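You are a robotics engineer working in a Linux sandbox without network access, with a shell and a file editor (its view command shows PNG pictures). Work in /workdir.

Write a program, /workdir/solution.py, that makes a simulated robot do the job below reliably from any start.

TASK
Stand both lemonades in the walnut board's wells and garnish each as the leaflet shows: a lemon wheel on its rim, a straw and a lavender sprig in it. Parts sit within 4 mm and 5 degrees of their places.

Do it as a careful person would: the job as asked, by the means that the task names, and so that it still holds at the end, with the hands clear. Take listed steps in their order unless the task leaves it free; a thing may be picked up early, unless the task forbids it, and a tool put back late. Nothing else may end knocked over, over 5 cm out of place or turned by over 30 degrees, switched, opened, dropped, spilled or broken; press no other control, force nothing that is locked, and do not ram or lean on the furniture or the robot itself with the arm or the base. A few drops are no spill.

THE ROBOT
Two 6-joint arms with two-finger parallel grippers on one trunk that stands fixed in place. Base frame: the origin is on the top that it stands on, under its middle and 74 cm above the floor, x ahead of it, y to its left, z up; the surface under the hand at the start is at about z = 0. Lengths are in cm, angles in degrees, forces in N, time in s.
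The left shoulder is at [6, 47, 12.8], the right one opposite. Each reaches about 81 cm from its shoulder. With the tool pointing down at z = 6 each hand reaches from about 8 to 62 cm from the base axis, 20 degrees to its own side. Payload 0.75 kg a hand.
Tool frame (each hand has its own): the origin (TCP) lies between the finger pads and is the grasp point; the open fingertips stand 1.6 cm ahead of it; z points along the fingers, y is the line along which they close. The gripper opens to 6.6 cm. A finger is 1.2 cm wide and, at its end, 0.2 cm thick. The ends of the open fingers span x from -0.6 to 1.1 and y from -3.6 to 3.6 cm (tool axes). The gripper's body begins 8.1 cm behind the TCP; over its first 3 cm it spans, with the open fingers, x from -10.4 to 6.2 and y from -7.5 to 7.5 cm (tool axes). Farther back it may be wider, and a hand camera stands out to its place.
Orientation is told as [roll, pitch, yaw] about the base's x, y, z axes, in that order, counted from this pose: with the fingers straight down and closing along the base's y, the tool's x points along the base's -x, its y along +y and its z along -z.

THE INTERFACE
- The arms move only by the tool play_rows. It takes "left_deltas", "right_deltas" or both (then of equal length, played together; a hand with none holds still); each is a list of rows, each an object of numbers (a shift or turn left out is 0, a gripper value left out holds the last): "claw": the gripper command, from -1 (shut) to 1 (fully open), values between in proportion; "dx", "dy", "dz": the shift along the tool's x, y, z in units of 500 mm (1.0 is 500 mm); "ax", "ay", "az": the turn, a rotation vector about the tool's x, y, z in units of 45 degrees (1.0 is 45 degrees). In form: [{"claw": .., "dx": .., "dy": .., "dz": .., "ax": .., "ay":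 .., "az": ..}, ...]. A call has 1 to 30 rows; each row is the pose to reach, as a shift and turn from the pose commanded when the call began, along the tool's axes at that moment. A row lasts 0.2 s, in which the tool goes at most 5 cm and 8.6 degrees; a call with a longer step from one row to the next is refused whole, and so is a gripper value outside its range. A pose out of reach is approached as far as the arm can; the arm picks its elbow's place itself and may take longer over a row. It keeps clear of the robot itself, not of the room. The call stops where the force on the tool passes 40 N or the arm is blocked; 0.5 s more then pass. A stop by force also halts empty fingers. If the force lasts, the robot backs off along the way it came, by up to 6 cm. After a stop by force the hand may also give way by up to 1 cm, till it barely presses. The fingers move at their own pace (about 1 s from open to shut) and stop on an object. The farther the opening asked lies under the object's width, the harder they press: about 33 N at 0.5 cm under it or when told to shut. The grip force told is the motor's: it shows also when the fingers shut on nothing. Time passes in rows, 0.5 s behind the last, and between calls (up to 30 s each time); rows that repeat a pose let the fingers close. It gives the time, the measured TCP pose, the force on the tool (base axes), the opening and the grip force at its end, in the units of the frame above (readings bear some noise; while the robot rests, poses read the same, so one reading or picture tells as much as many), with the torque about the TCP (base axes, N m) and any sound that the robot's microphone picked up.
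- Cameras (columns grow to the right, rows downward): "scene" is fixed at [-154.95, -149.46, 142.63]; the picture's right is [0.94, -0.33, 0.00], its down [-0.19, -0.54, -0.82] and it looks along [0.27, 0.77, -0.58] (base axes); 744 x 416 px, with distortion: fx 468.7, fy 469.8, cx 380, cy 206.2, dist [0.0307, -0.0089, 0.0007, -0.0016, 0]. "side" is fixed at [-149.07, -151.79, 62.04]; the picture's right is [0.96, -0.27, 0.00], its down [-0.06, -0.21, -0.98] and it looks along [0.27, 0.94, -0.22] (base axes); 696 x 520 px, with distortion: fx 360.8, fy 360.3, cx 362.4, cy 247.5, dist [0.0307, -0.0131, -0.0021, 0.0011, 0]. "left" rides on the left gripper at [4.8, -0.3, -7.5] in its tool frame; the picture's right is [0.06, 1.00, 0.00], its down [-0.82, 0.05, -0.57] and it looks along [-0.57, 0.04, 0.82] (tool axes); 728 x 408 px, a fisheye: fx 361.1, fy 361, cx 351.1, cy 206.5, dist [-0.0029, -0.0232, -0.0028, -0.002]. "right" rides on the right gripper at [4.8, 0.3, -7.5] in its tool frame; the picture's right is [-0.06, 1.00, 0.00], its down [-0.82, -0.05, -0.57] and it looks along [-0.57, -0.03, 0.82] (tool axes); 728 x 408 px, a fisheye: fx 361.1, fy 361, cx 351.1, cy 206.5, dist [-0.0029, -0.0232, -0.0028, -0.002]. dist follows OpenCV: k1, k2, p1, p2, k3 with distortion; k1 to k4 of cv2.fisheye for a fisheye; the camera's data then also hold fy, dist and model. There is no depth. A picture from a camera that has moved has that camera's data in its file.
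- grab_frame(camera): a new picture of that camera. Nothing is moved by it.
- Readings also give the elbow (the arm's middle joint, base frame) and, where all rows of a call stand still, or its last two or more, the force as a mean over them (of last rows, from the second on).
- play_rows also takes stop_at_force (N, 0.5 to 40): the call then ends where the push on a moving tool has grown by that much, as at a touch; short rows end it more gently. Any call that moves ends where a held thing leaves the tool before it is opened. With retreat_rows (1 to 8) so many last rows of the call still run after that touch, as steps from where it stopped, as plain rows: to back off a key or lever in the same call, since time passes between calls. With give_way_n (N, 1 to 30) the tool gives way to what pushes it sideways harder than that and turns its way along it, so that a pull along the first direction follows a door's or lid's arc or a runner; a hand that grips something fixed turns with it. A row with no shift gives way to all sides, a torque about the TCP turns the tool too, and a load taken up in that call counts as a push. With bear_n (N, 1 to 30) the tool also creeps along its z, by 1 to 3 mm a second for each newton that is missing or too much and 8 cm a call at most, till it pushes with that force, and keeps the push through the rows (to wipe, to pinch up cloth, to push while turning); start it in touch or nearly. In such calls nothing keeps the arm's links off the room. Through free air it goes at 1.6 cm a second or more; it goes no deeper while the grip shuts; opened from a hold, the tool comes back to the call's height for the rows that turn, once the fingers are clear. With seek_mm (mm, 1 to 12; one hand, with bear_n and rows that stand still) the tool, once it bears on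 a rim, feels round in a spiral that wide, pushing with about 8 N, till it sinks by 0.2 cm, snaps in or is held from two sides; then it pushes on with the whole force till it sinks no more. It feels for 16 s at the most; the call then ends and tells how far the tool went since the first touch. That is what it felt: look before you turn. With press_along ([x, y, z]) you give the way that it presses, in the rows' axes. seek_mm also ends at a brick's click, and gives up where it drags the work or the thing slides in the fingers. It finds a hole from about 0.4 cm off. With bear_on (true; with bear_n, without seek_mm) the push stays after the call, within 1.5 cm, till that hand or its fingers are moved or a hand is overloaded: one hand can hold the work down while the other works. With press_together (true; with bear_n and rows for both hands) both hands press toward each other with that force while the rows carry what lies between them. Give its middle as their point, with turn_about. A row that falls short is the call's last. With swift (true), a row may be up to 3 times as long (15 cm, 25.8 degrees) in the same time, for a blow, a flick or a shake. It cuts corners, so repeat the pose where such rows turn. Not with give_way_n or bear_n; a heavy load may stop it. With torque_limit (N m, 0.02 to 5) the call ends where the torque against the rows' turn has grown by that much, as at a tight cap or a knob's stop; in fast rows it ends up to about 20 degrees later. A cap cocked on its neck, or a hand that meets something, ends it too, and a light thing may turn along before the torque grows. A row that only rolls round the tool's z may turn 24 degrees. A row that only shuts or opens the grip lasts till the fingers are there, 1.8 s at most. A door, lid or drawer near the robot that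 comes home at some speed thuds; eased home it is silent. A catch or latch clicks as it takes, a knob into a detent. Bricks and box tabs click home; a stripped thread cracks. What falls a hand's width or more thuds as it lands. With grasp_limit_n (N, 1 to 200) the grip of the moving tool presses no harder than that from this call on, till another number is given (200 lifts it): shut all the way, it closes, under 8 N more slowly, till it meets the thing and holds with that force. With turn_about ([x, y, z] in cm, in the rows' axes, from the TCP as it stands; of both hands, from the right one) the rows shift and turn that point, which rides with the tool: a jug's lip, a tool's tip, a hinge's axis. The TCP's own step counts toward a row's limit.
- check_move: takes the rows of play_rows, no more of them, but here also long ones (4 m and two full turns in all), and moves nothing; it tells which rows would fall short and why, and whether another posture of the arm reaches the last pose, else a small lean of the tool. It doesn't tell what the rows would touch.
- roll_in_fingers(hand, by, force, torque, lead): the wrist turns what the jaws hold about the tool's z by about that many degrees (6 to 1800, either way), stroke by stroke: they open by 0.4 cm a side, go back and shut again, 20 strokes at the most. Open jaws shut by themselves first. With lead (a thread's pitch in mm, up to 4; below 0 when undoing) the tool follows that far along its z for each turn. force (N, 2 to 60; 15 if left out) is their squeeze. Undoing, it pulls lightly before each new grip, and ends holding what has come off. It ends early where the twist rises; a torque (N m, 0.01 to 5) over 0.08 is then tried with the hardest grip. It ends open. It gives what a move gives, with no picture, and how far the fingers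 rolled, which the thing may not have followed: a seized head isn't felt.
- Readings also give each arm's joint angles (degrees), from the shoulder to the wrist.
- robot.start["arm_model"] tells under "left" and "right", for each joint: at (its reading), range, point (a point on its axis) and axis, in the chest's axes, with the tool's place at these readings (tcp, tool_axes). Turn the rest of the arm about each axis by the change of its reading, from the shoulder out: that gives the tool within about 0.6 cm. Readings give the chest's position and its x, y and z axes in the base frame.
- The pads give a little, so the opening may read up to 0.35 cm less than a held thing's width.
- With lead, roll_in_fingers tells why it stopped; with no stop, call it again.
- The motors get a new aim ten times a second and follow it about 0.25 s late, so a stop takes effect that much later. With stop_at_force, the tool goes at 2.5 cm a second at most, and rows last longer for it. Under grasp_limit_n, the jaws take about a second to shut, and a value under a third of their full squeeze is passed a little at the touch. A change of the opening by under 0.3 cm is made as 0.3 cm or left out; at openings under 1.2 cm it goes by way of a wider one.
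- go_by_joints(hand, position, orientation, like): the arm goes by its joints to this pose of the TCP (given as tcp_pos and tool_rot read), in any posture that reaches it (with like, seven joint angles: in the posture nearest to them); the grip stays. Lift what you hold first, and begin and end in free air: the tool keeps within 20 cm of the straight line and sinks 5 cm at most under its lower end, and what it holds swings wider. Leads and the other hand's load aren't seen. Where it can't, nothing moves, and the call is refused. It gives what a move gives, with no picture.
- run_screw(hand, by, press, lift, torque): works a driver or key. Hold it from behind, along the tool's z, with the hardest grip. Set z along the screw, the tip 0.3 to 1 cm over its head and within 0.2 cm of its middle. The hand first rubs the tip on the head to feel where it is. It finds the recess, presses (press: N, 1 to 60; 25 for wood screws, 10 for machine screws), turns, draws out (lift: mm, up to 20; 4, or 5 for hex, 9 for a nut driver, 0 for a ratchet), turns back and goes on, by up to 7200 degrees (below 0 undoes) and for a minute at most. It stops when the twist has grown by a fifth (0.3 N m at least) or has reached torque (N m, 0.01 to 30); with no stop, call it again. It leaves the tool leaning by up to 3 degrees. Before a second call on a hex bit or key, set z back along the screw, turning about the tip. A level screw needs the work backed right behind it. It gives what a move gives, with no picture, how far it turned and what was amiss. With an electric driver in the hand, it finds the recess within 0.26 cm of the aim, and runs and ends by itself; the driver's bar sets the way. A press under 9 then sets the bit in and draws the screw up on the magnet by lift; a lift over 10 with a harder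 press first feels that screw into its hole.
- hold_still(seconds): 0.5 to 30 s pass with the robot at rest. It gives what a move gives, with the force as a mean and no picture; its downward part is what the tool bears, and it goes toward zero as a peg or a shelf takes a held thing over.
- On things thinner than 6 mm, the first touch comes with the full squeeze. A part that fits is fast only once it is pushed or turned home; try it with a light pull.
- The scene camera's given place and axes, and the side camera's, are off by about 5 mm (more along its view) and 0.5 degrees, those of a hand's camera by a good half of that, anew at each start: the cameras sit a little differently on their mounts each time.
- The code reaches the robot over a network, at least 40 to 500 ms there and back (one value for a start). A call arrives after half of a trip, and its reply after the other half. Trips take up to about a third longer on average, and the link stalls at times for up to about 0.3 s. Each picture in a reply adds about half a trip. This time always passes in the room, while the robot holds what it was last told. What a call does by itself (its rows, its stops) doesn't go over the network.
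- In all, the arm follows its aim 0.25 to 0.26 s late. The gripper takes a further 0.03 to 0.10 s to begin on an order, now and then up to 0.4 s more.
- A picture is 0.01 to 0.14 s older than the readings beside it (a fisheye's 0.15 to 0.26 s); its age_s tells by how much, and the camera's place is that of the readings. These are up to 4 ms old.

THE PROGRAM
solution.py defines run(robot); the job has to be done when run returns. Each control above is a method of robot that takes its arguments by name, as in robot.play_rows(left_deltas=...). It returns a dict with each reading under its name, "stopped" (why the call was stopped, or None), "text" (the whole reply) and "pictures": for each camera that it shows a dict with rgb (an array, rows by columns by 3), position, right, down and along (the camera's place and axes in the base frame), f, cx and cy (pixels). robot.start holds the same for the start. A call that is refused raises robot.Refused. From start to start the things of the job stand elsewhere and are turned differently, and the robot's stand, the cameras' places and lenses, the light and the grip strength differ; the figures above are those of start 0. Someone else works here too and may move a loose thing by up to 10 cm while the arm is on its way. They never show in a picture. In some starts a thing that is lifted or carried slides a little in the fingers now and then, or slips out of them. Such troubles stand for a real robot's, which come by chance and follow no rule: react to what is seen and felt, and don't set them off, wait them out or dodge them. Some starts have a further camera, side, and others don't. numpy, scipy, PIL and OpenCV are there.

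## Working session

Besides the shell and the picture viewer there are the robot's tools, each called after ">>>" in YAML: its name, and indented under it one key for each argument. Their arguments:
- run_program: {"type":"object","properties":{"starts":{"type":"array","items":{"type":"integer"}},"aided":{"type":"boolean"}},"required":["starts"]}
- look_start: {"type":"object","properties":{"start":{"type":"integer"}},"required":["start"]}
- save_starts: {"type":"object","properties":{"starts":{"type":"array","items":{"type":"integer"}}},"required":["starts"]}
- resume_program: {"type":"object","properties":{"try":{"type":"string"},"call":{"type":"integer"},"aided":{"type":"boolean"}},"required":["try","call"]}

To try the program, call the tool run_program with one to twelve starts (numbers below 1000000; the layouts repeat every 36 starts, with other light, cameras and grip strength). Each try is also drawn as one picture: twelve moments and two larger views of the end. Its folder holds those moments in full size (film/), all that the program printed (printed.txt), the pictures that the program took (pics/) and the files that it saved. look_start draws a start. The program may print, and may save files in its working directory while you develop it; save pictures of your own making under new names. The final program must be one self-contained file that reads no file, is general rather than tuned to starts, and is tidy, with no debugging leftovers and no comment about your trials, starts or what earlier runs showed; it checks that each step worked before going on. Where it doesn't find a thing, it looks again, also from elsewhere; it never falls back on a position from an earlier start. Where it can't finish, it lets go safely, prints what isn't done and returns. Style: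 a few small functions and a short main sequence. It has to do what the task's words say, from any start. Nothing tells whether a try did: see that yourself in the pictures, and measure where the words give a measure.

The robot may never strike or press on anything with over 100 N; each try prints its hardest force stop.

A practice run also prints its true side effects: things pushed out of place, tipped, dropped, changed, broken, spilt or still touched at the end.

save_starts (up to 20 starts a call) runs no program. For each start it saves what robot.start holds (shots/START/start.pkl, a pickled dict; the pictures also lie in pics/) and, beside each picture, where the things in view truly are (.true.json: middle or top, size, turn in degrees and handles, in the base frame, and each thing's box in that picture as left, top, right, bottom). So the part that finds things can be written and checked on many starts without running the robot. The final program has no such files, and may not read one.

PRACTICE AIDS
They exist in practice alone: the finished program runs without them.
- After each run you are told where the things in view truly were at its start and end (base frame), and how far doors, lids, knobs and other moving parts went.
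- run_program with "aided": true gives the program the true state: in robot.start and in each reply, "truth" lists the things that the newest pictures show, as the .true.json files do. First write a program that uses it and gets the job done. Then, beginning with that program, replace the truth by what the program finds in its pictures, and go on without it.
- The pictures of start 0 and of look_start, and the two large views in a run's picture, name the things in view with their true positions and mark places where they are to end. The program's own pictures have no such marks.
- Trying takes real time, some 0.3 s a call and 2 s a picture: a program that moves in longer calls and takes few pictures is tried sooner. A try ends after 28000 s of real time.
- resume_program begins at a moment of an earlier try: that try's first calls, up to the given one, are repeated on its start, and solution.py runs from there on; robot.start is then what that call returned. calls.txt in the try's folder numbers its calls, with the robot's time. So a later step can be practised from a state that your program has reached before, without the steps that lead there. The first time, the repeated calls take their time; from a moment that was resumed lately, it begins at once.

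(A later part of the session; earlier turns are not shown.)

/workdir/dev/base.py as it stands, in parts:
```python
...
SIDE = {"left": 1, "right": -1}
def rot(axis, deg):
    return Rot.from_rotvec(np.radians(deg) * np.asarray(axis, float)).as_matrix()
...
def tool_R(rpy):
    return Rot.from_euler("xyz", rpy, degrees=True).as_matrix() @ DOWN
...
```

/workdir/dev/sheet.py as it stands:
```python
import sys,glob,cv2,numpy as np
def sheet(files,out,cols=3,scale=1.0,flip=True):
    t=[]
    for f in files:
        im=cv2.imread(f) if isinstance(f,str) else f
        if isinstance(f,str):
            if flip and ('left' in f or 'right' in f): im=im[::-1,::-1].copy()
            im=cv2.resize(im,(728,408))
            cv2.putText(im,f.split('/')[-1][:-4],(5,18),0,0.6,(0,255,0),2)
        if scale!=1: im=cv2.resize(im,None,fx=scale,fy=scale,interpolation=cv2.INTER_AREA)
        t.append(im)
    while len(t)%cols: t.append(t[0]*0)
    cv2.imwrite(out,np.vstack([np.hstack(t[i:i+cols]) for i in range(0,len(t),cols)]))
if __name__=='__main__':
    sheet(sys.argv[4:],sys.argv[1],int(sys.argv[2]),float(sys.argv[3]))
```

View /tmp/a.png

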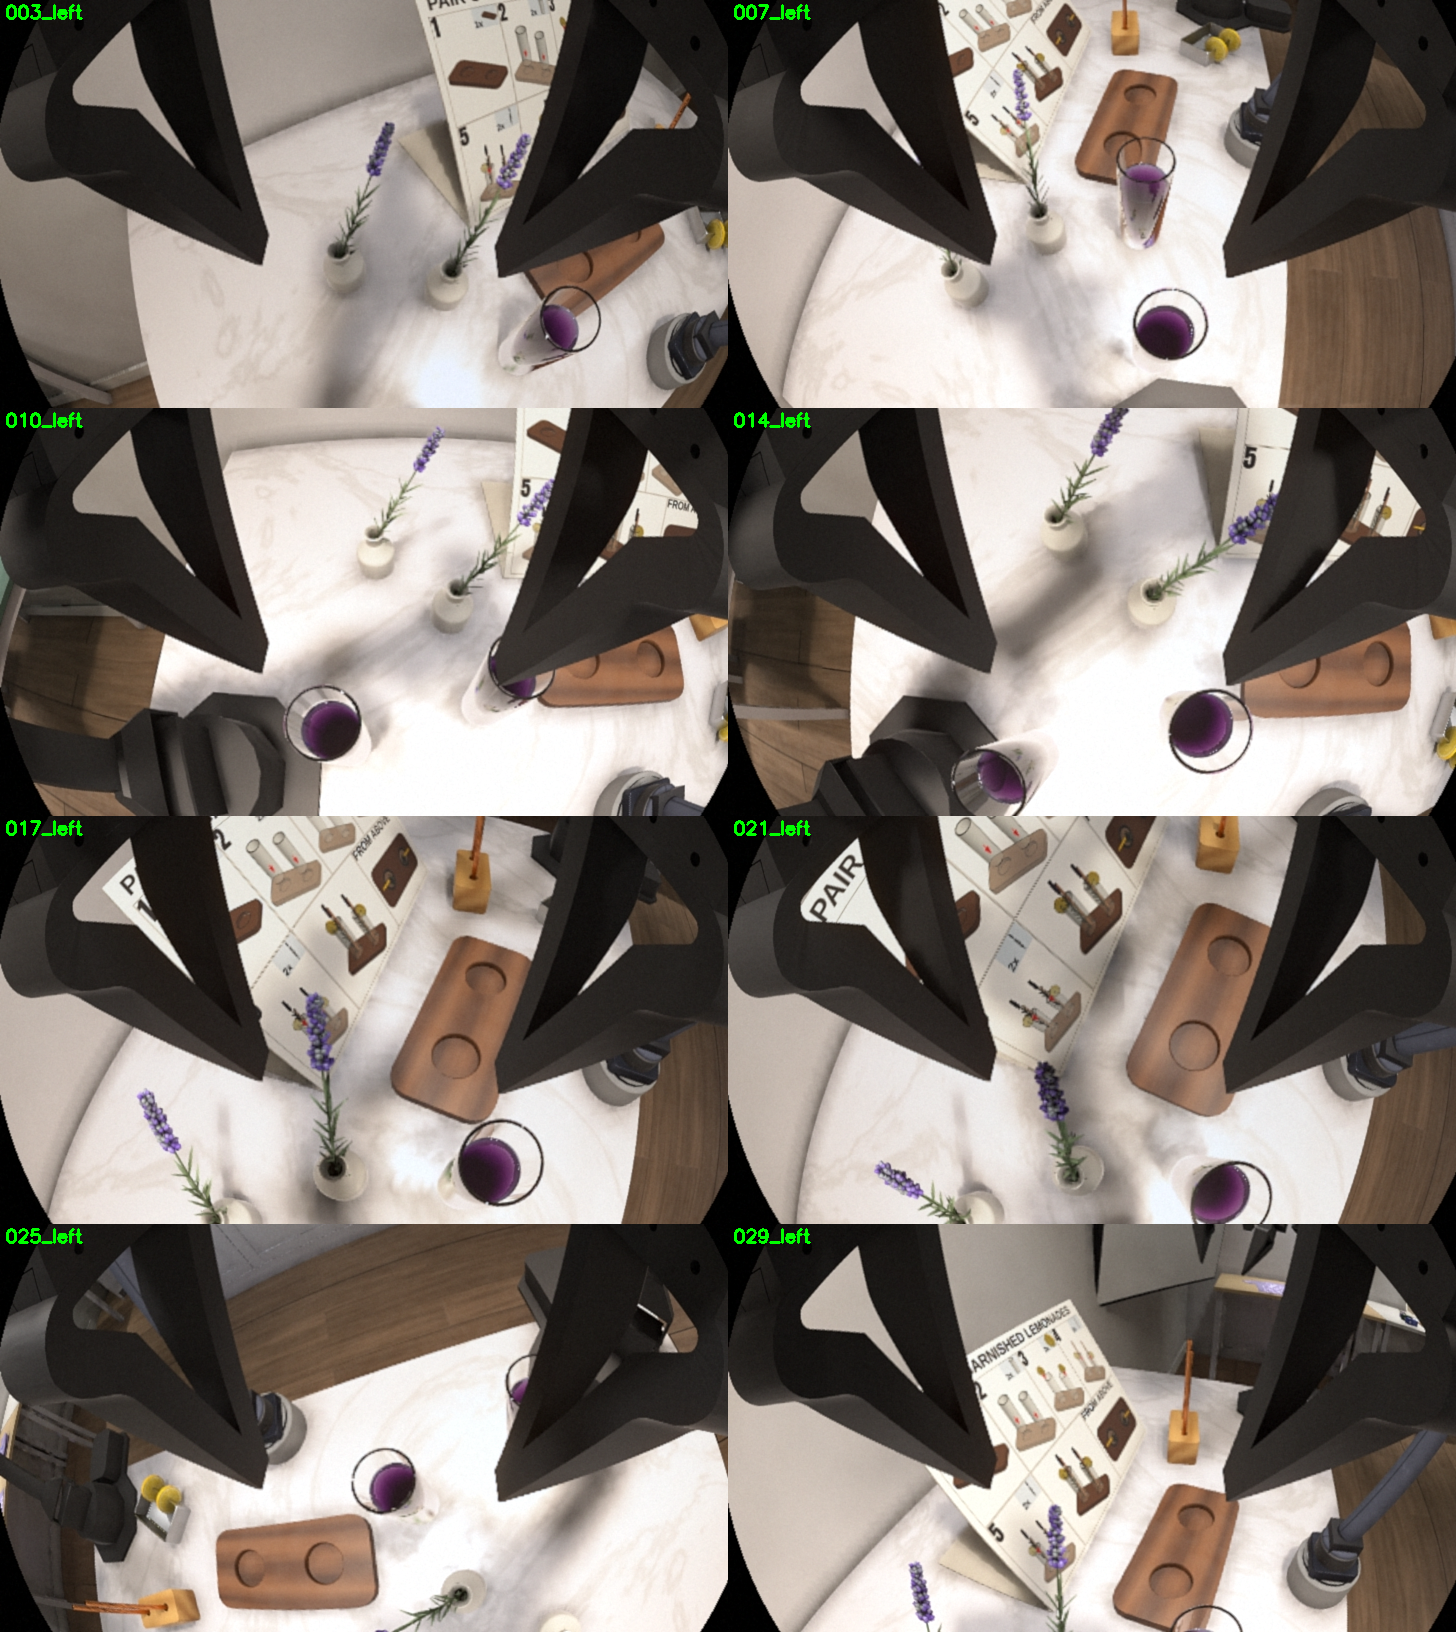

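View /tmp/b.png

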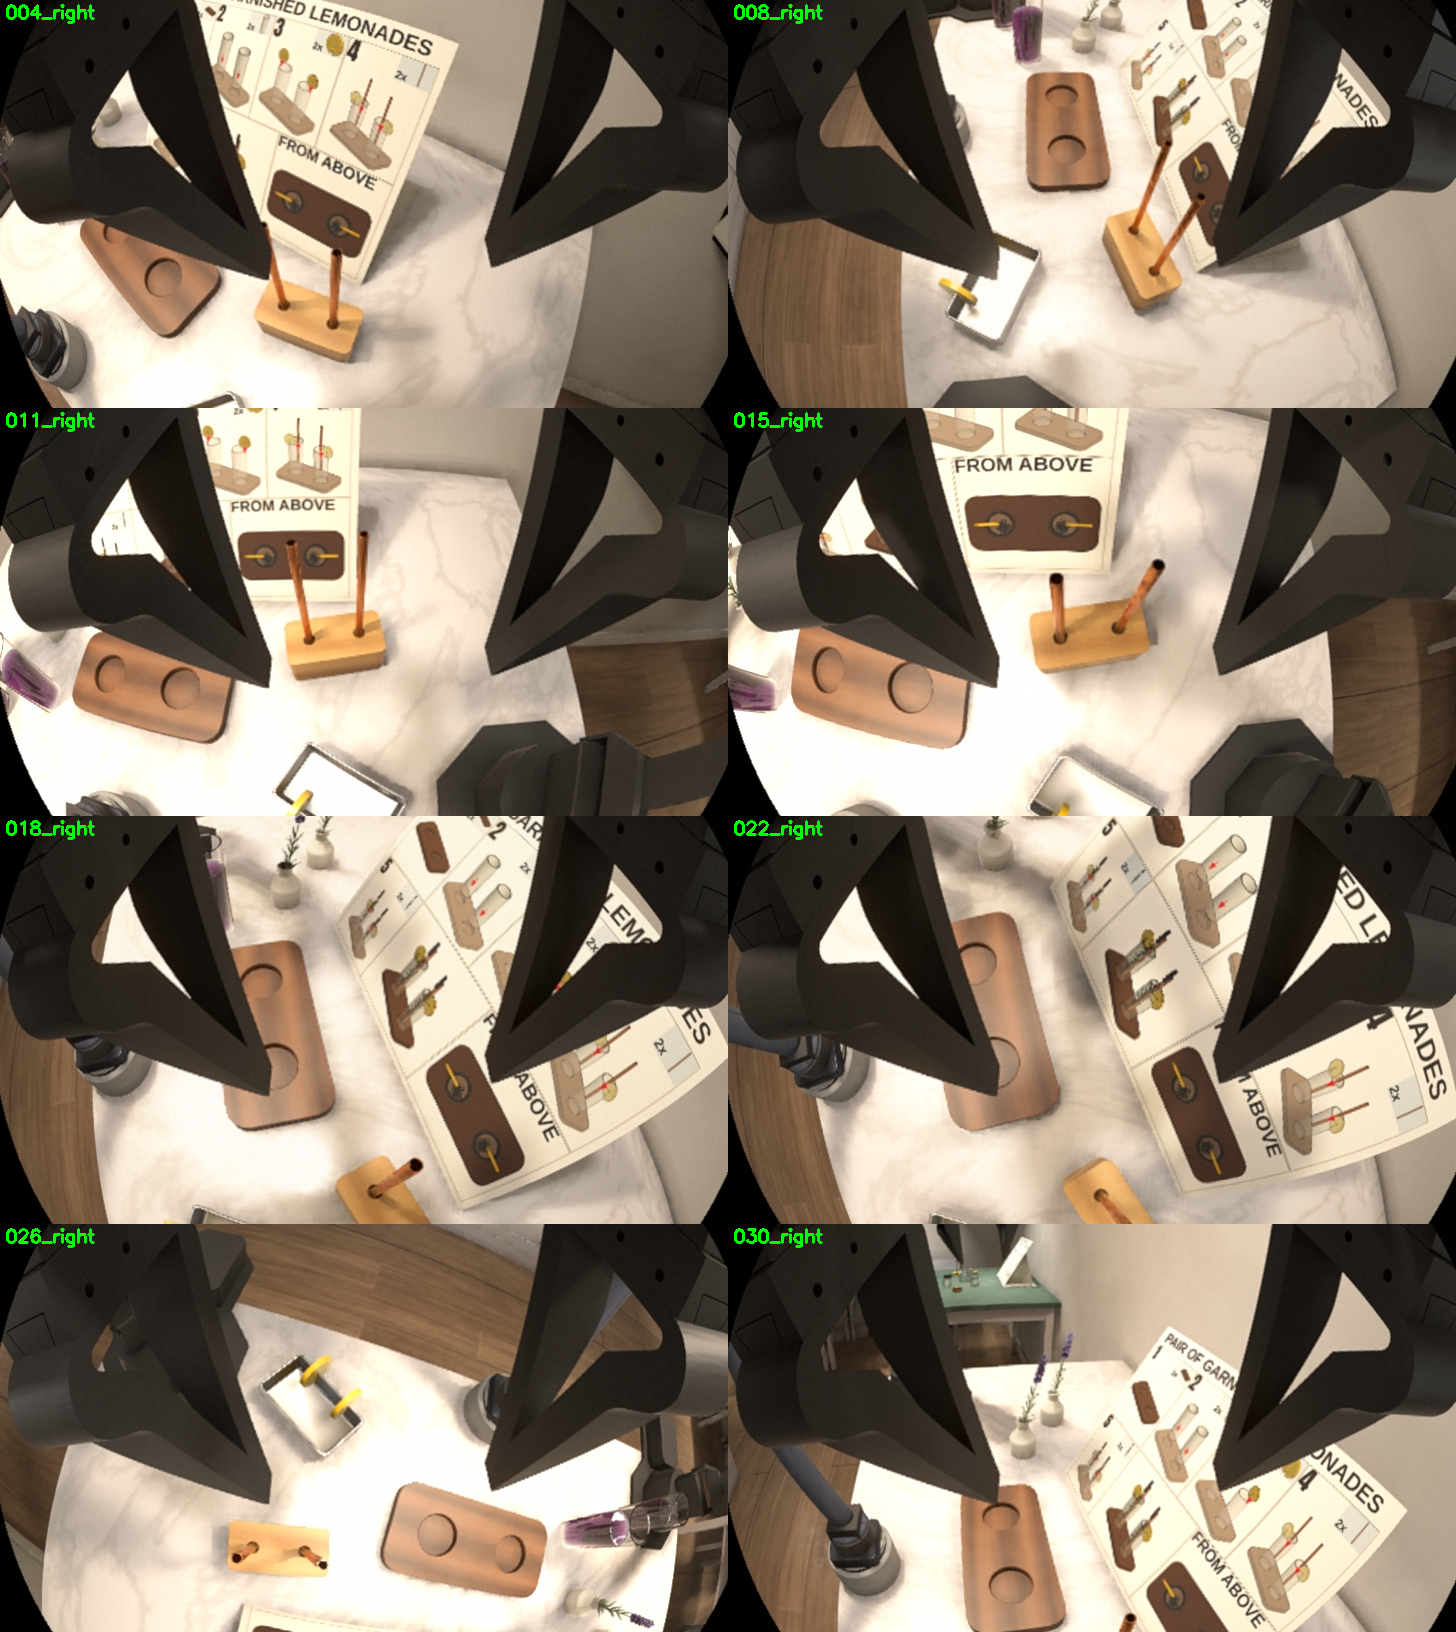

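```bash
cd /workdir/dev; cat >> base.py <<'EOF'

class Cam:
    def __init__(s, pic, p=None, R=None):
        s.pic = pic
        s.p = np.array(pic["position"], float) if p is None else p
        if R is None:
            R = Rot.from_matrix(np.array([pic["right"], pic["down"], pic["along"]], float).T).as_matrix()
        s.R = R
        s.f = np.array([pic["f"], pic["fy"]]); s.c = np.array([pic["cx"], pic["cy"]]); s.k = np.array(pic["dist"])
    def moved(s, p, R):
        return Cam(s.pic, p, R)
    def px(s, P):
        v = (np.asarray(P, float) - s.p) @ s.R
        r = np.hypot(v[..., 0], v[..., 1]) + 1e-12
        t = np.arctan2(r, v[..., 2]); t2 = np.minimum(t, 1.25) ** 2
        k = s.k
        d = t * (1 + t2 * (k[0] + t2 * (k[1] + t2 * (k[2] + t2 * k[3]))))
        return v[..., :2] * (d / r)[..., None] * s.f + s.c
    def ray(s, uv):
        m = (np.asarray(uv, float) - s.c) / s.f
        d = np.linalg.norm(m, axis=-1) + 1e-12
        t = d.copy(); k = s.k
        for _ in range(8):
            t2 = np.minimum(t, 1.25) ** 2
            t = d / (1 + t2 * (k[0] + t2 * (k[1] + t2 * (k[2] + t2 * k[3]))))
        v = np.concatenate([m * (np.sin(t) / d)[..., None], np.cos(t)[..., None]], -1)
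        return v @ s.R.T
    def on_plane(s, uv, z):
        v = s.ray(uv)
        return s.p + v * ((z - s.p[2]) / v[..., 2])[..., None]
EOF
cat > viz.py <<'EOF'
from base import *
def circle(c,r,n=48,u=X,v=Y):
    a=np.linspace(0,2*np.pi,n)[:,None]
    return np.array(c)+r*(np.cos(a)*u+np.sin(a)*v)
def rrect(L,W,r,n=8):
    out=[]
    for k,(sx,sy) in enumerate(((1,1),(-1,1),(-1,-1),(1,-1))):
        a=np.linspace(0,np.pi/2,n)+k*np.pi/2
        out.append(np.c_[sx*(L/2-r)+r*np.cos(a),sy*(W/2-r)+r*np.sin(a)])
    P=np.vstack(out+[out[0][:1]])
    return np.vstack([np.linspace(a,b,max(2,int(np.linalg.norm(b-a)))) for a,b in zip(P[:-1],P[1:])])
def curves(t):
    c=np.array(t['centre']);R=rot(Z,t['yaw']);n=t['name'];sz=t['size']
    def flat(P,z): return np.c_[P,np.zeros(len(P))]@R.T+[c[0],c[1],z]
    z0,z1=t['foot_top_z']
    if 'board' in n: return [flat(rrect(25,12,2.5),z1),flat(rrect(25,12,2.5),z0)]+[circle(c+R@[s*5.5,0,.85],3.1) for s in(-1,1)]
    if 'glass' in n: return [circle([c[0],c[1],z1],2.9),circle([c[0],c[1],z0],2.9)]
    if 'wheel' in n: return [circle(c+s*.35*R[:,1],2.5,u=R[:,0],v=Z) for s in(-1,1)]
    if 'holder' in n or 'dish' in n: return [flat(rrect(sz[0],sz[1],.5),z) for z in(z0,z1)]
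    if 'straw' in n: return [np.linspace([c[0],c[1],z0],[c[0],c[1],z1],20)]
    if 'sprig' in n:
        d=R@rot(Y,t['tilt'])@Z
        return [np.linspace(c-11.5*d,c+11.5*d,20)]
    if 'vase' in n: return [circle([c[0],c[1],0],2.5)]
    return []
def draw(im,cam,P,col=(0,255,0),s=1):
    uv=(cam.px(P)+.5)*s-.5
    cv2.polylines(im,[np.round(uv*16).astype(np.int32)],False,col,1,cv2.LINE_AA,4)
def overlay(cam,truth,s=1):
    im=cv2.resize(cam.pic['rgb'][:,:,::-1],None,fx=s,fy=s,interpolation=cv2.INTER_CUBIC)
    for t in truth:
        for P in curves(t): draw(im,cam,P,s=s)
    return im
EOF
python3 - <<'EOF'
from viz import *
from sheet import sheet
L=pickle.load(open('../runs/004_start0/log.pkl','rb'))
S=[e for e in L if e[0]=='shot']
print(S[2][1]['text'],S[2][1]['taken']); print(S[2][1]['truth'])
tr=L[0][1]['truth']
tr=tr['things'] if isinstance(tr,dict) else tr
ims=[overlay(Cam(e[1]['pictures'][e[2]]),tr)[::-1,::-1] for e in [S[i] for i in (2,3,6,7,12,13,16,17)]]
sheet(ims,'/tmp/a.png',2)
EOF
```

```text
taken 
[{'name': 'walnut serving board', 'centre': [20.1, -0.5, 0.9], 'size': [25.0, 12.0, 1.7], 'yaw': -94.0, 'tilt': 0, 'foot_top_z': [0.0, 1.7]}, {'name': 'slim lemonade glass', 'centre': [15.6, 18.7, 7.5], 'size': [5.8, 5.8, 15.0], 'yaw': -124.0, 'tilt': 0, 'foot_top_z': [0.0, 15.0]}, {'name': 'slit lemon wheel', 'centre': [6.9, -22.1, 3.2], 'size': [5.0, 0.7, 4.9], 'yaw': -32.0, 'tilt': 0, 'foot_top_z': [0.8, 5.7]}, {'name': 'copper straw', 'centre': [25.2, -22.7, 10.6], 'size': [0.8, 0.8, 20.0], 'yaw': -79.0, 'tilt': 0, 'foot_top_z': [0.6, 20.6]}, {'name': 'cut lavender sprig', 'centre': [27.7, 19.5, 11.2], 'size': [1.2, 1.2, 23.0], 'yaw': -91.0, 'tilt': 23, 'foot_top_z': [0.3, 22.0]}, {'name': 'slim lemonade glass', 'centre': [11.2, 33.9, 7.5], 'size': [5.8,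 5.8, 15.0], 'yaw': -74.0, 'tilt': 0, 'foot_top_z': [0.0, 15.0]}, {'name': 'slit lemon wheel', 'centre': [3.9, -26.8, 3.2], 'size': [5.0, 0.7, 4.9], 'yaw': -32.0, 'tilt': 0, 'foot_top_z': [0.8, 5.7]}, {'name': 'copper straw', 'centre': [26.3, -28.1, 10.6], 'size': [0.8, 0.8, 20.0], 'yaw': -79.0, 'tilt': 0, 'foot_top_z': [0.6, 20.6]}, {'name': 'cut lavender sprig', 'centre': [35.2, 28.8, 11.2], 'size': [1.2, 1.2, 23.0], 'yaw': -111.0, 'tilt': 23, 'foot_top_z': [0.3, 22.1]}, {'name': 'bamboo straw holder', 'centre': [25.7, -25.4, 2.5], 'size': [11.0, 5.5, 5.0], 'yaw': -79.0, 'tilt': 0, 'foot_top_z': [0.0, 5.0]}, {'name': 'steel garnish dish', 'centre': [8.2, -26.2, 1.8], 'size': [12.0, 7.0, 3.6], 'yaw': -122.0, 'tilt': 0, 'foot_top_z': [0.0, 3.6]}, {'name': 'white bud vase', 'centre': [27.1, 22.0, 3.5], 'size': [5.0, 5.0, 7.0], 'yaw': -90.0, 'tilt': 0, 'foot_top_z': [0.0, 7.0]}, {'name': 'white bud vase', 'centre': [35.0, 31.4, 3.5], 'size': [5.0, 5.0, 7.0], 'yaw': -109.0, 'tilt': 0, 'foot_top_z': [0.0, 7.0]}]
```

View /tmp/a.png

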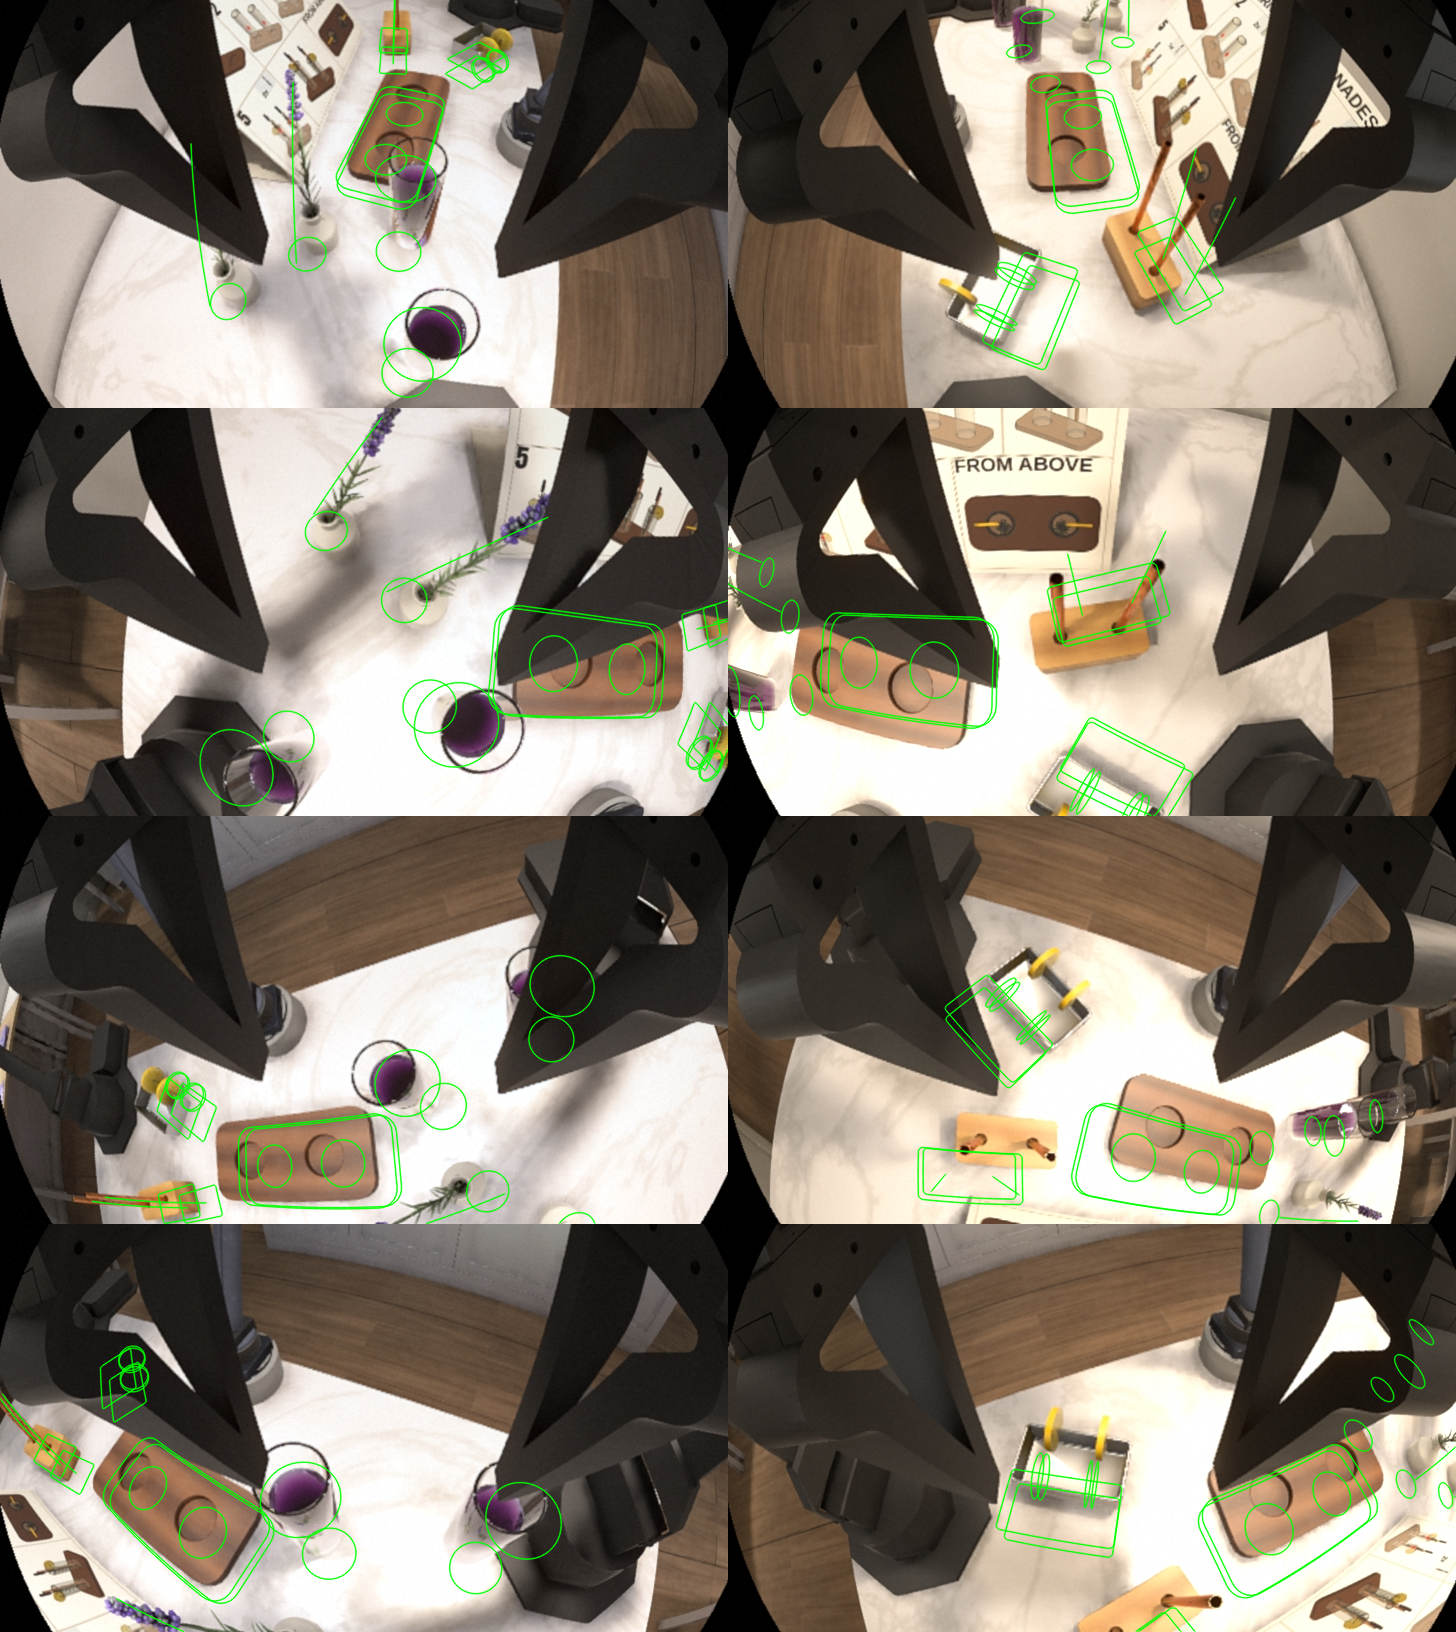

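```bash
cd /workdir/dev; python3 - <<'EOF'
import cv2,numpy as np
def crop(f,x,y,w,h,s):
    im=cv2.imread('../runs/004_start0/pics/'+f+'.png')[::-1,::-1]
    return cv2.resize(im[y:y+h,x:x+w],None,fx=s,fy=s,interpolation=cv2.INTER_CUBIC)
a=crop('021_left',380,70,200,250,4); b=crop('026_right',230,110,200,250,4)
c=crop('011_right',60,158,200,250,2);d=crop('015_right',60,158,200,250,2)
cv2.imwrite('/tmp/a.png',np.hstack([a,b,np.vstack([c,d])]))
EOF
```

```text
(no output)
```

View /tmp/a.png

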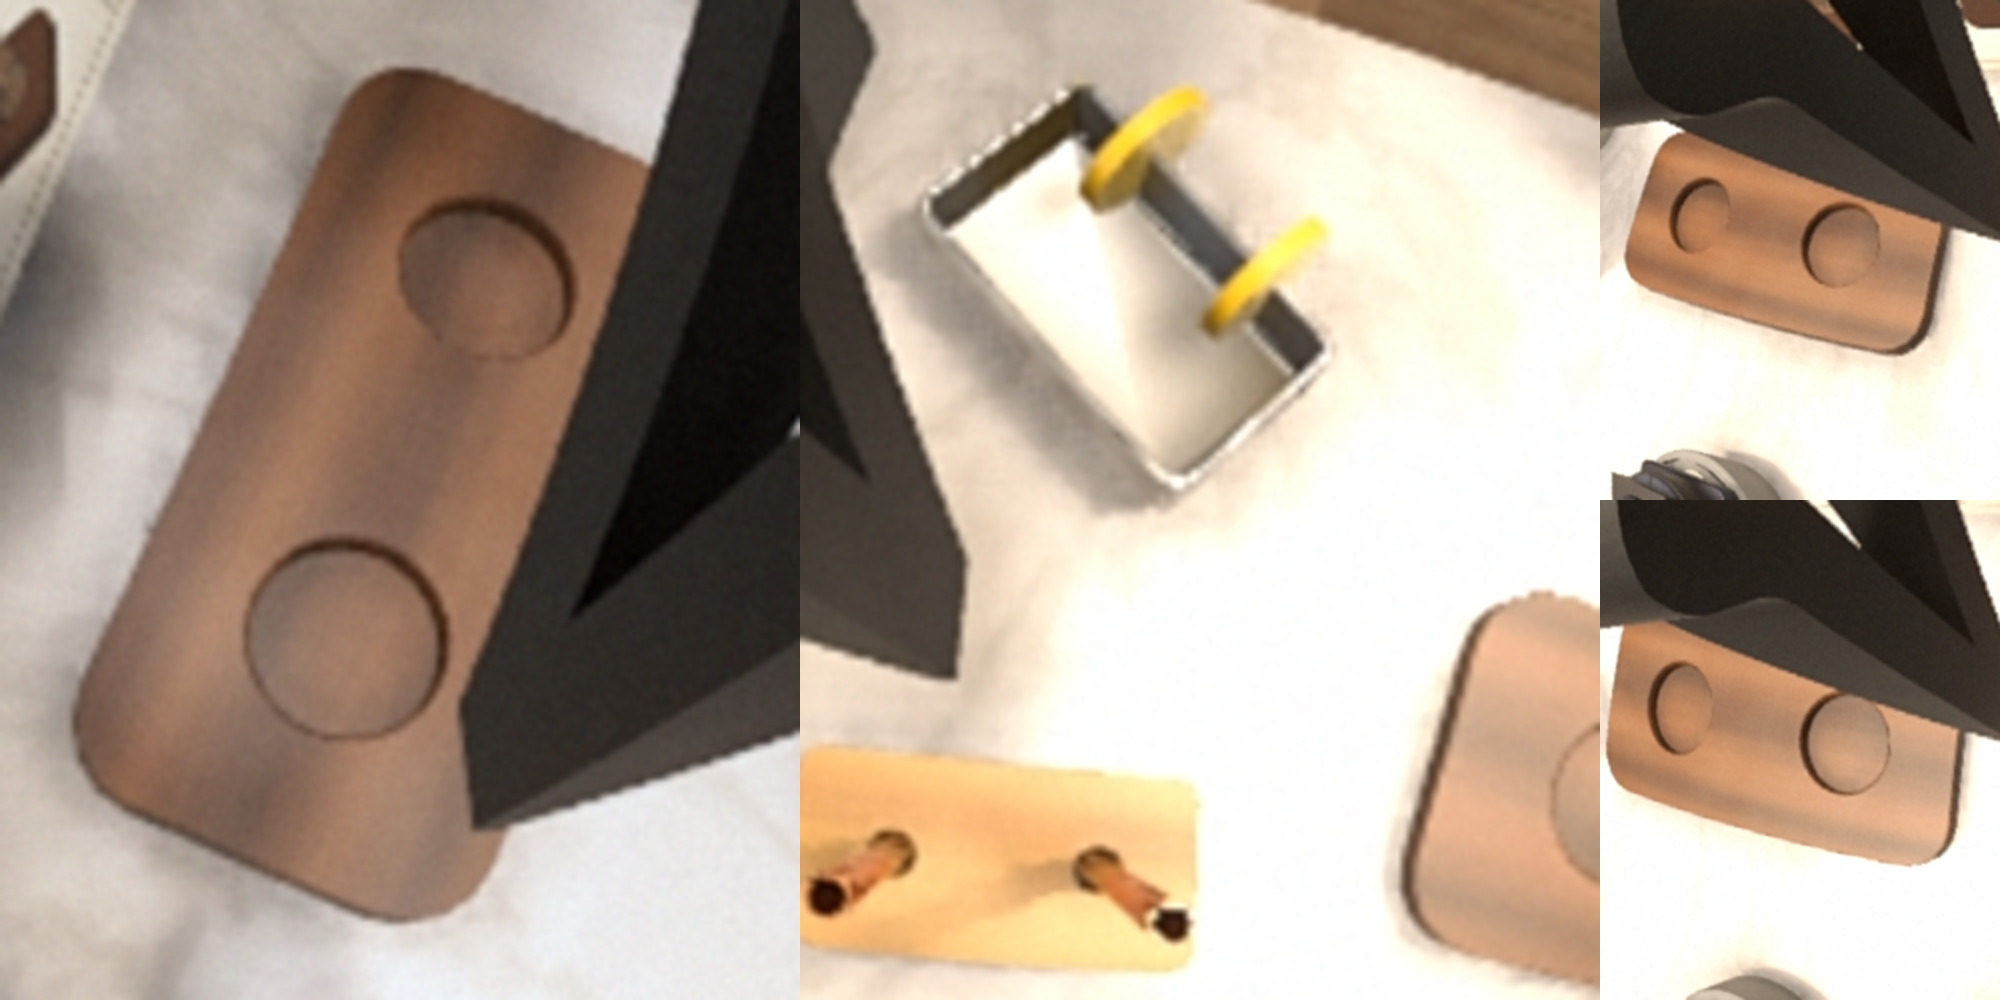

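```bash
cd /workdir/dev; cat > truefit.py <<'EOF'
"""Dev only: recover the true camera pose of a picture from the truth."""
from viz import *
from scipy.optimize import least_squares
from scipy.ndimage import map_coordinates, gaussian_filter, gaussian_filter1d
def outline(L,W,r,step=0.6):
    P=[];N=[]
    for k,(sx,sy) in enumerate(((1,1),(-1,1),(-1,-1),(1,-1))):
        a=(np.arange(5)+.5)/5*np.pi/2+k*np.pi/2
        n=np.c_[np.cos(a),np.sin(a)];P.append([sx*(L/2-r),sy*(W/2-r)]+r*n);N.append(n)
    for s in(-1,1):
        t=np.arange(-L/2+r+step/2,L/2-r,step);P.append(np.c_[t,0*t+s*W/2]);N.append(np.c_[0*t,0*t+s])
        t=np.arange(-W/2+r+step/2,W/2-r,step);P.append(np.c_[0*t+s*L/2,t]);N.append(np.c_[0*t+s,0*t])
    P=np.vstack(P);N=np.vstack(N);z=np.zeros((len(P),1))
    return np.c_[P,z],np.c_[N,z]
def prism(cam,c,R,P,N,h0,h1):
    P=P@R.T+c;N=N@R.T;up=R[:,2]
    facing=np.sum((cam.p-P)*N,1)>0
    top=(cam.p-c)@up>0
    return P+np.where(facing==top,h0,h1)[:,None]*up,N,np.cross(up,N)
G=dict(r=2.2,rim=2.8,rimz=14.95,wd=5.5,wr=3.15,L=25,W=12)
def model(cam,truth,G=G):
    out=[]
    for t in truth:
        c=np.array(t['centre'],float);R=rot(Z,t['yaw']);n=t['name'];c0=np.r_[c[:2],0]
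        a=np.arange(48)[:,None]*np.pi/24;ring=np.cos(a)*X+np.sin(a)*Y
        if 'board' in n:
            out.append(('wood',)+prism(cam,c0,R,*outline(G['L'],G['W'],G['r']),0,1.7))
            for s in(-1,1):
                P=c0+R@[s*G['wd'],0,1.7]+ring*G['wr']
                k=np.sum((cam.p-P)*ring,1)<-6
                out.append(('well',P[k],ring[k],np.cross(Z,ring[k])))
        if 'holder' in n: out.append(('wood',)+prism(cam,c0,R,*outline(11,5.5,.8),0,5))
        if 'glass' in n: out.append(('dark',c0+ring*G['rim']+Z*G['rimz'],ring,np.cross(Z,ring)))
        if 'wheel' in n: out.append(('yellow',)+prism(cam,c,R@rot(X,90),ring*2.5,ring,-.35,.35))
        if n=='copper straw':
            P=c0+Z*np.linspace(6,20,20)[:,None];v=np.cross(Z,P-cam.p);v/=np.linalg.norm(v,axis=1)[:,None]
            for s in(-1,1): out.append(('wood',P+s*.4*v,s*v,np.tile(Z,(20,1))))
    return [o for o in out if len(o[1])]
def channels(rgb):
    f=rgb.astype(np.float32)+4
    l=f.mean(2);m=(l>np.percentile(l,60))&(f.max(2)<250)
    w=np.median(f[m]/l[m][:,None],0) if m.sum()>100 else np.ones(3)
    g=f/w
    return dict(lum=np.log(l),blue=g[...,2]/255,warm=(g[...,0]-g[...,2])/(g[...,0]+g[...,2]+20),yel=(g[...,1]-g[...,2])/(g[...,1]+g[...,2]+20))
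def samp(im,uv): return map_coordinates(im,[uv[...,1],uv[...,0]],order=1,mode='nearest')
def normals(cam,P,N,T):
    u=cam.px(P);t=cam.px(P+.02*T)-u;n=np.c_[t[:,1],-t[:,0]];n/=np.linalg.norm(n,axis=1)[:,None]+1e-12
    return u,n*np.sign(np.sum(n*(cam.px(P+.02*N)-u),1))[:,None]
def response(ch,kind,uv,n):
    S=lambda k,d:samp(ch[k],uv+d*n)
    if kind=='wood':
        ok=(np.maximum(S('warm',-2),S('warm',-4))-S('warm',3)>.04)&(S('blue',3)>.25)
        return np.clip(S('blue',.7)-S('blue',-.7),0,1)*ok*4
    if kind=='yellow':
        return np.clip(S('yel',-.8)-S('yel',.8),0,1)*(S('yel',-2)>.2)*3
    if kind=='well':
        return np.clip(S('lum',.7)-S('lum',-.7),0,1)*(S('warm',2)>.08)*(S('warm',-5)>.08)*2
    if kind=='dark':
        return np.clip(np.minimum(S('lum',2.5),S('lum',-2.5))-S('lum',0),0,1.5)
def inside(uv): return (uv[...,0]>4)&(uv[...,0]<723)&(uv[...,1]>4)&(uv[...,1]<403)
def perturb(cam,piv,x):
    D=Rot.from_rotvec(np.radians(x[:3])).as_matrix()
    return cam.moved(piv+D@(cam.p-piv)+x[3:6],D@cam.R)
def coarse(cam,piv,truth,ch,x0=np.zeros(6),spans=((8,1.0),(1.5,.5))):
    # rendered-mask correlation
    best=np.array(x0,float)
    warm=np.clip((ch['warm']-.03)/.1,0,1)*(ch['lum']>3.8)-.45
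    warm=gaussian_filter(warm,2)
    pts=[];w=[]
    for t in truth:
        c=np.array(t['centre'],float);R=rot(Z,t['yaw']);n=t['name'];sz=np.array(t['size'])
        if 'board' in n or 'holder' in n:
            g=np.mgrid[-sz[0]/2-3:sz[0]/2+3.01:1.,-sz[1]/2-3:sz[1]/2+3.01:1.].reshape(2,-1).T
            ins=(np.abs(g)<sz[:2]/2).all(1)
            pts.append(np.c_[g,np.full(len(g),sz[2]/2)]@R.T+c);w.append(np.where(ins,1,-.6))
    P=np.vstack(pts);w=np.concatenate(w)
    dark=gaussian_filter(np.clip(cv2.morphologyEx(ch['lum'],cv2.MORPH_BLACKHAT,np.ones((7,7))),0,1),2.5)
    rims=[m[1] for m in model(cam,truth) if m[0]=='dark'];rims=np.vstack(rims) if rims else np.zeros((0,3))
    yel=gaussian_filter((ch['yel']>.25)*1.,3)
    wh=np.array([np.array(t['centre'])+rot(Z,t['yaw'])@[d,0,1.5] for t in truth if 'wheel' in t['name'] for d in(-1.5,0,1.5)]).reshape(-1,3)
    for span,st in spans:
        g=np.mgrid[-span:span+.01:st,-span:span+.01:st,-span:span+.01:st*1.5].reshape(3,-1).T+best[:3]
        D=Rot.from_rotvec(np.radians(g)).as_matrix()
        def sc(P,im):
            uv=cam.px(np.einsum('kji,nj->kni',D,P-piv-best[3:])+piv)
            i=np.clip(np.round(uv).astype(int),0,[727,407]);return im[i[...,1],i[...,0]]*inside(uv)
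        s=sc(P,warm)@w+sc(rims,dark).sum(1)*8+sc(wh,yel).sum(1)*8
        best[:3]=g[np.argmax(s)]
    return best
def fit(cam,piv,truth,x0=None,G=G):
    ch=channels(cam.pic['rgb'])
    x=coarse(cam,piv,truth,ch) if x0 is None else np.array(x0,float)
    for L in(8,6,4,3,2,2):
        c=perturb(cam,piv,x);obs=[]
        for kind,P,N,T in model(c,truth,G):
            u,n=normals(c,P,N,T);d=np.arange(-L,L+.01,.25)
            r=gaussian_filter1d(response(ch,kind,u[:,None]+d[:,None]*n[:,None],n[:,None]),1.5,axis=1)
            j=np.argmax(r,1);k=(r.max(1)>.15)&inside(u)&(j>0)&(j<len(d)-1)
            obs.append((P[k],(u+d[j][:,None]*n)[k],n[k],np.full(k.sum(),kind,'U8')))
        P,U,Nn,K=[np.concatenate(a) for a in zip(*obs)]
        def res(x): return np.r_[np.sum((perturb(cam,piv,x).px(P)-U)*Nn,1)+x[6]*((K=='wood')|(K=='yellow')),x[:3]/10,x[3:6]/2,x[6]*2]
        r=least_squares(res,np.r_[x[:6],0],loss='cauchy',f_scale=max(.5,L/5));x=r.x[:6]
    e=r.fun[:-7];sd=np.sqrt(np.diag(np.linalg.inv(r.jac.T@r.jac)))*.7
    return x,sd[:6],dict(n=len(e),good=int((abs(e)<1).sum()),mad=np.median(abs(e)),bias=r.x[6],P=P,U=U,N=Nn,K=K,e=e)
if __name__=='__main__':
    import sys
    from sheet import sheet
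    np.set_printoptions(precision=2,suppress=True,linewidth=200)
    L=pickle.load(open(sys.argv[1]+'/log.pkl','rb'));tr=L[0][1]['truth'];ims=[];out=[]
    for h in SIDE:
      for e in L:
        if e[0]=='shot' and e[2]==h:
            cam=Cam(e[1]['pictures'][h]);piv=np.array(e[3][h+'_tcp_pos']);Rt=tool_R(e[3][h+'_tool_rot'])
            x,sd,info=fit(cam,piv,tr)
            print(h[0],np.round(e[3][h+'_joint angles']).astype(int),'base',x,'tool',Rt.T@x[:3],Rt.T@x[3:],'sd %.2f'%sd[3:].max(),info['n'],info['good'],'%.2f %.2f'%(info['mad'],info['bias']))
            ims.append(overlay(perturb(cam,piv,x),tr)[::-1,::-1]);out.append((h,e[3],cam.pic,x,sd,info))
    sheet(ims,'/tmp/a.png',4,.65);pickle.dump(out,open(sys.argv[1]+'/fits.pkl','wb'))
EOF
time python3 truefit.py ../runs/004_start0
```

```text
l [ 47 -24   0  92   0 112  17] base [ 3.56 -1.09 -1.37  0.54  0.72  0.15] tool [-3.62  0.82  1.39] [-0.12  0.89 -0.15] sd 0.15 169 140 0.24 -0.27
l [ 54 -37   0 100   0 117 -26] base [ 3.34 -1.61 -1.21  0.68  0.6   0.01] tool [-2.18  2.98  1.25] [ 0.47  0.78 -0.01] sd 0.08 338 288 0.29 -0.29
l [ 69 -27   0  97  10 113  72] base [ 2.91 -1.93 -1.83  0.88  0.64  0.01] tool [-3.17 -1.93  1.31] [-0.86  0.64 -0.16] sd 0.07 154 144 0.21 -0.38
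l [ 46  -7   0  88  19 116  52] base [ 3.06 -1.33 -2.57  0.31  0.64 -0.19] tool [-3.85 -1.33  1.06] [-0.36  0.64  0.04] sd 0.05 161 144 0.27 -0.60
l [ 59  -6   0  84   0 103 -10] base [ 3.59 -1.27 -1.85  0.83  0.55  0.09] tool [-2.46  2.93  1.8 ] [ 0.23  0.97 -0.1 ] sd 0.07 206 200 0.16 -0.34
l [ 61  17   0  54  -3 123 -10] base [ 3.18 -0.88 -1.69  0.56  0.33 -0.03] tool [-2.29  2.68  1.15] [0.1  0.63 0.06] sd 0.14 152 142 0.14 -0.37
l [  54  -28    0   94    6   89 -135] base [ 3.31 -2.   -1.36  0.56  0.32 -0.44] tool [3.16 0.66 2.52] [ 0.4  -0.56  0.36] sd 0.06 333 298 0.24 -0.39
l [ 54 -28   0  95   7  89 -15] base [ 3.6  -2.03 -1.42  0.81  0.51 -0.29] tool [-2.23  2.7   2.62] [0.31 0.94 0.18] sd 0.14 238 210 0.20 -0.32
l [  60  -21    0   97    0  103 -100] base [ 2.81 -1.59 -1.71  0.77  0.39 -0.05] tool [2.09 2.42 1.76] [ 0.86 -0.1   0.04] sd 0.05 232 211 0.14 -0.39
l [ 60 -21   0  97   0 103  80] base [ 3.16 -1.48 -2.21  0.77  0.71 -0.06] tool [-2.47 -2.44  2.25] [-0.96  0.41  0.06] sd 0.08 72 71 0.09 -0.92
l [ 47 -25   0  93   0 112  17] base [ 3.62 -0.93 -1.48  0.57  0.84  0.23] tool [-3.61  0.99  1.46] [-0.08  1.01 -0.23] sd 0.14 171 144 0.29 -0.12
r [ 47 -25   0  92   0 112  17] base [-5.52 -4.78  2.08  0.92 -0.14  0.29] tool [ 7.14 -1.41 -2.15] [-0.74 -0.58 -0.28] sd 0.13 187 176 0.18 -0.42
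r [ 54 -37   0 100   0 117 -26] base [-4.72 -5.2   1.49  1.21 -0.32  0.46] tool [ 5.93  3.71 -1.61] [ 0.1  -1.25 -0.45] sd 0.16 275 262 0.19 -0.41
r [ 69 -27   0  97  10 113  72] base [-3.31 -5.8   2.54  1.77  0.35  0.1 ] tool [ 3.7  -5.79 -1.95] [-1.73  0.35 -0.38] sd 0.15 221 210 0.18 -0.42
r [ 46  -7   0  88  20 116  51] base [-4.61 -4.72  3.73  0.94 -0.16 -0.68] tool [ 5.76 -4.69 -1.51] [-1.14 -0.16  0.23] sd 0.09 196 187 0.25 -0.50
r [ 59  -7   0  84   0 103 -10] base [-4.68 -5.72  3.24  0.92 -0.07  0.23] tool [ 7.02  2.41 -3.19] [-0.25 -0.89 -0.23] sd 0.11 160 148 0.20 -0.35
r [ 61  17   0  54  -3 124 -10] base [-4.17 -5.21  2.16  0.27  0.4   0.33] tool [ 6.67  2.11 -0.52] [-0.37 -0.12 -0.44] sd 0.18 138 124 0.24 -0.11
r [  54  -28    0   94    6   89 -134] base [-5.23 -6.06  1.81  1.37 -0.23 -0.14] tool [-5.45  3.8  -4.83] [1.26 0.54 0.24] sd 0.07 307 268 0.30 -0.46
r [ 54 -28   0  95   7  89 -15] base [-8.04 -6.03  1.77  1.07  2.97 -0.14] tool [ 6.84  5.5  -5.21] [-2.8   0.01  1.47] sd 1.33 77 72 0.25 -1.24
r [ 60 -21   0  97   0 103 -99] base [-4.19 -6.39  3.35  1.3  -0.33  0.12] tool [-1.68  7.38 -3.52] [ 1.33 -0.15 -0.11] sd 0.07 199 180 0.29 -0.58
r [ 60 -21   0  97   0 103  80] base [-4.43 -5.42  3.18  1.51  0.09  0.35] tool [ 2.31 -6.56 -3.27] [-1.39  0.6  -0.34] sd 0.11 175 172 0.14 -0.39
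r [ 47 -25   0  93   0 112  17] base [-5.74 -4.55  2.15  1.03 -0.07  0.36] tool [ 7.25 -1.1  -2.12] [-0.86 -0.57 -0.36] sd 0.13 175 166 0.14 -0.38
real	0m10.992s
user	0m11.743s
sys	0m1.685s
```

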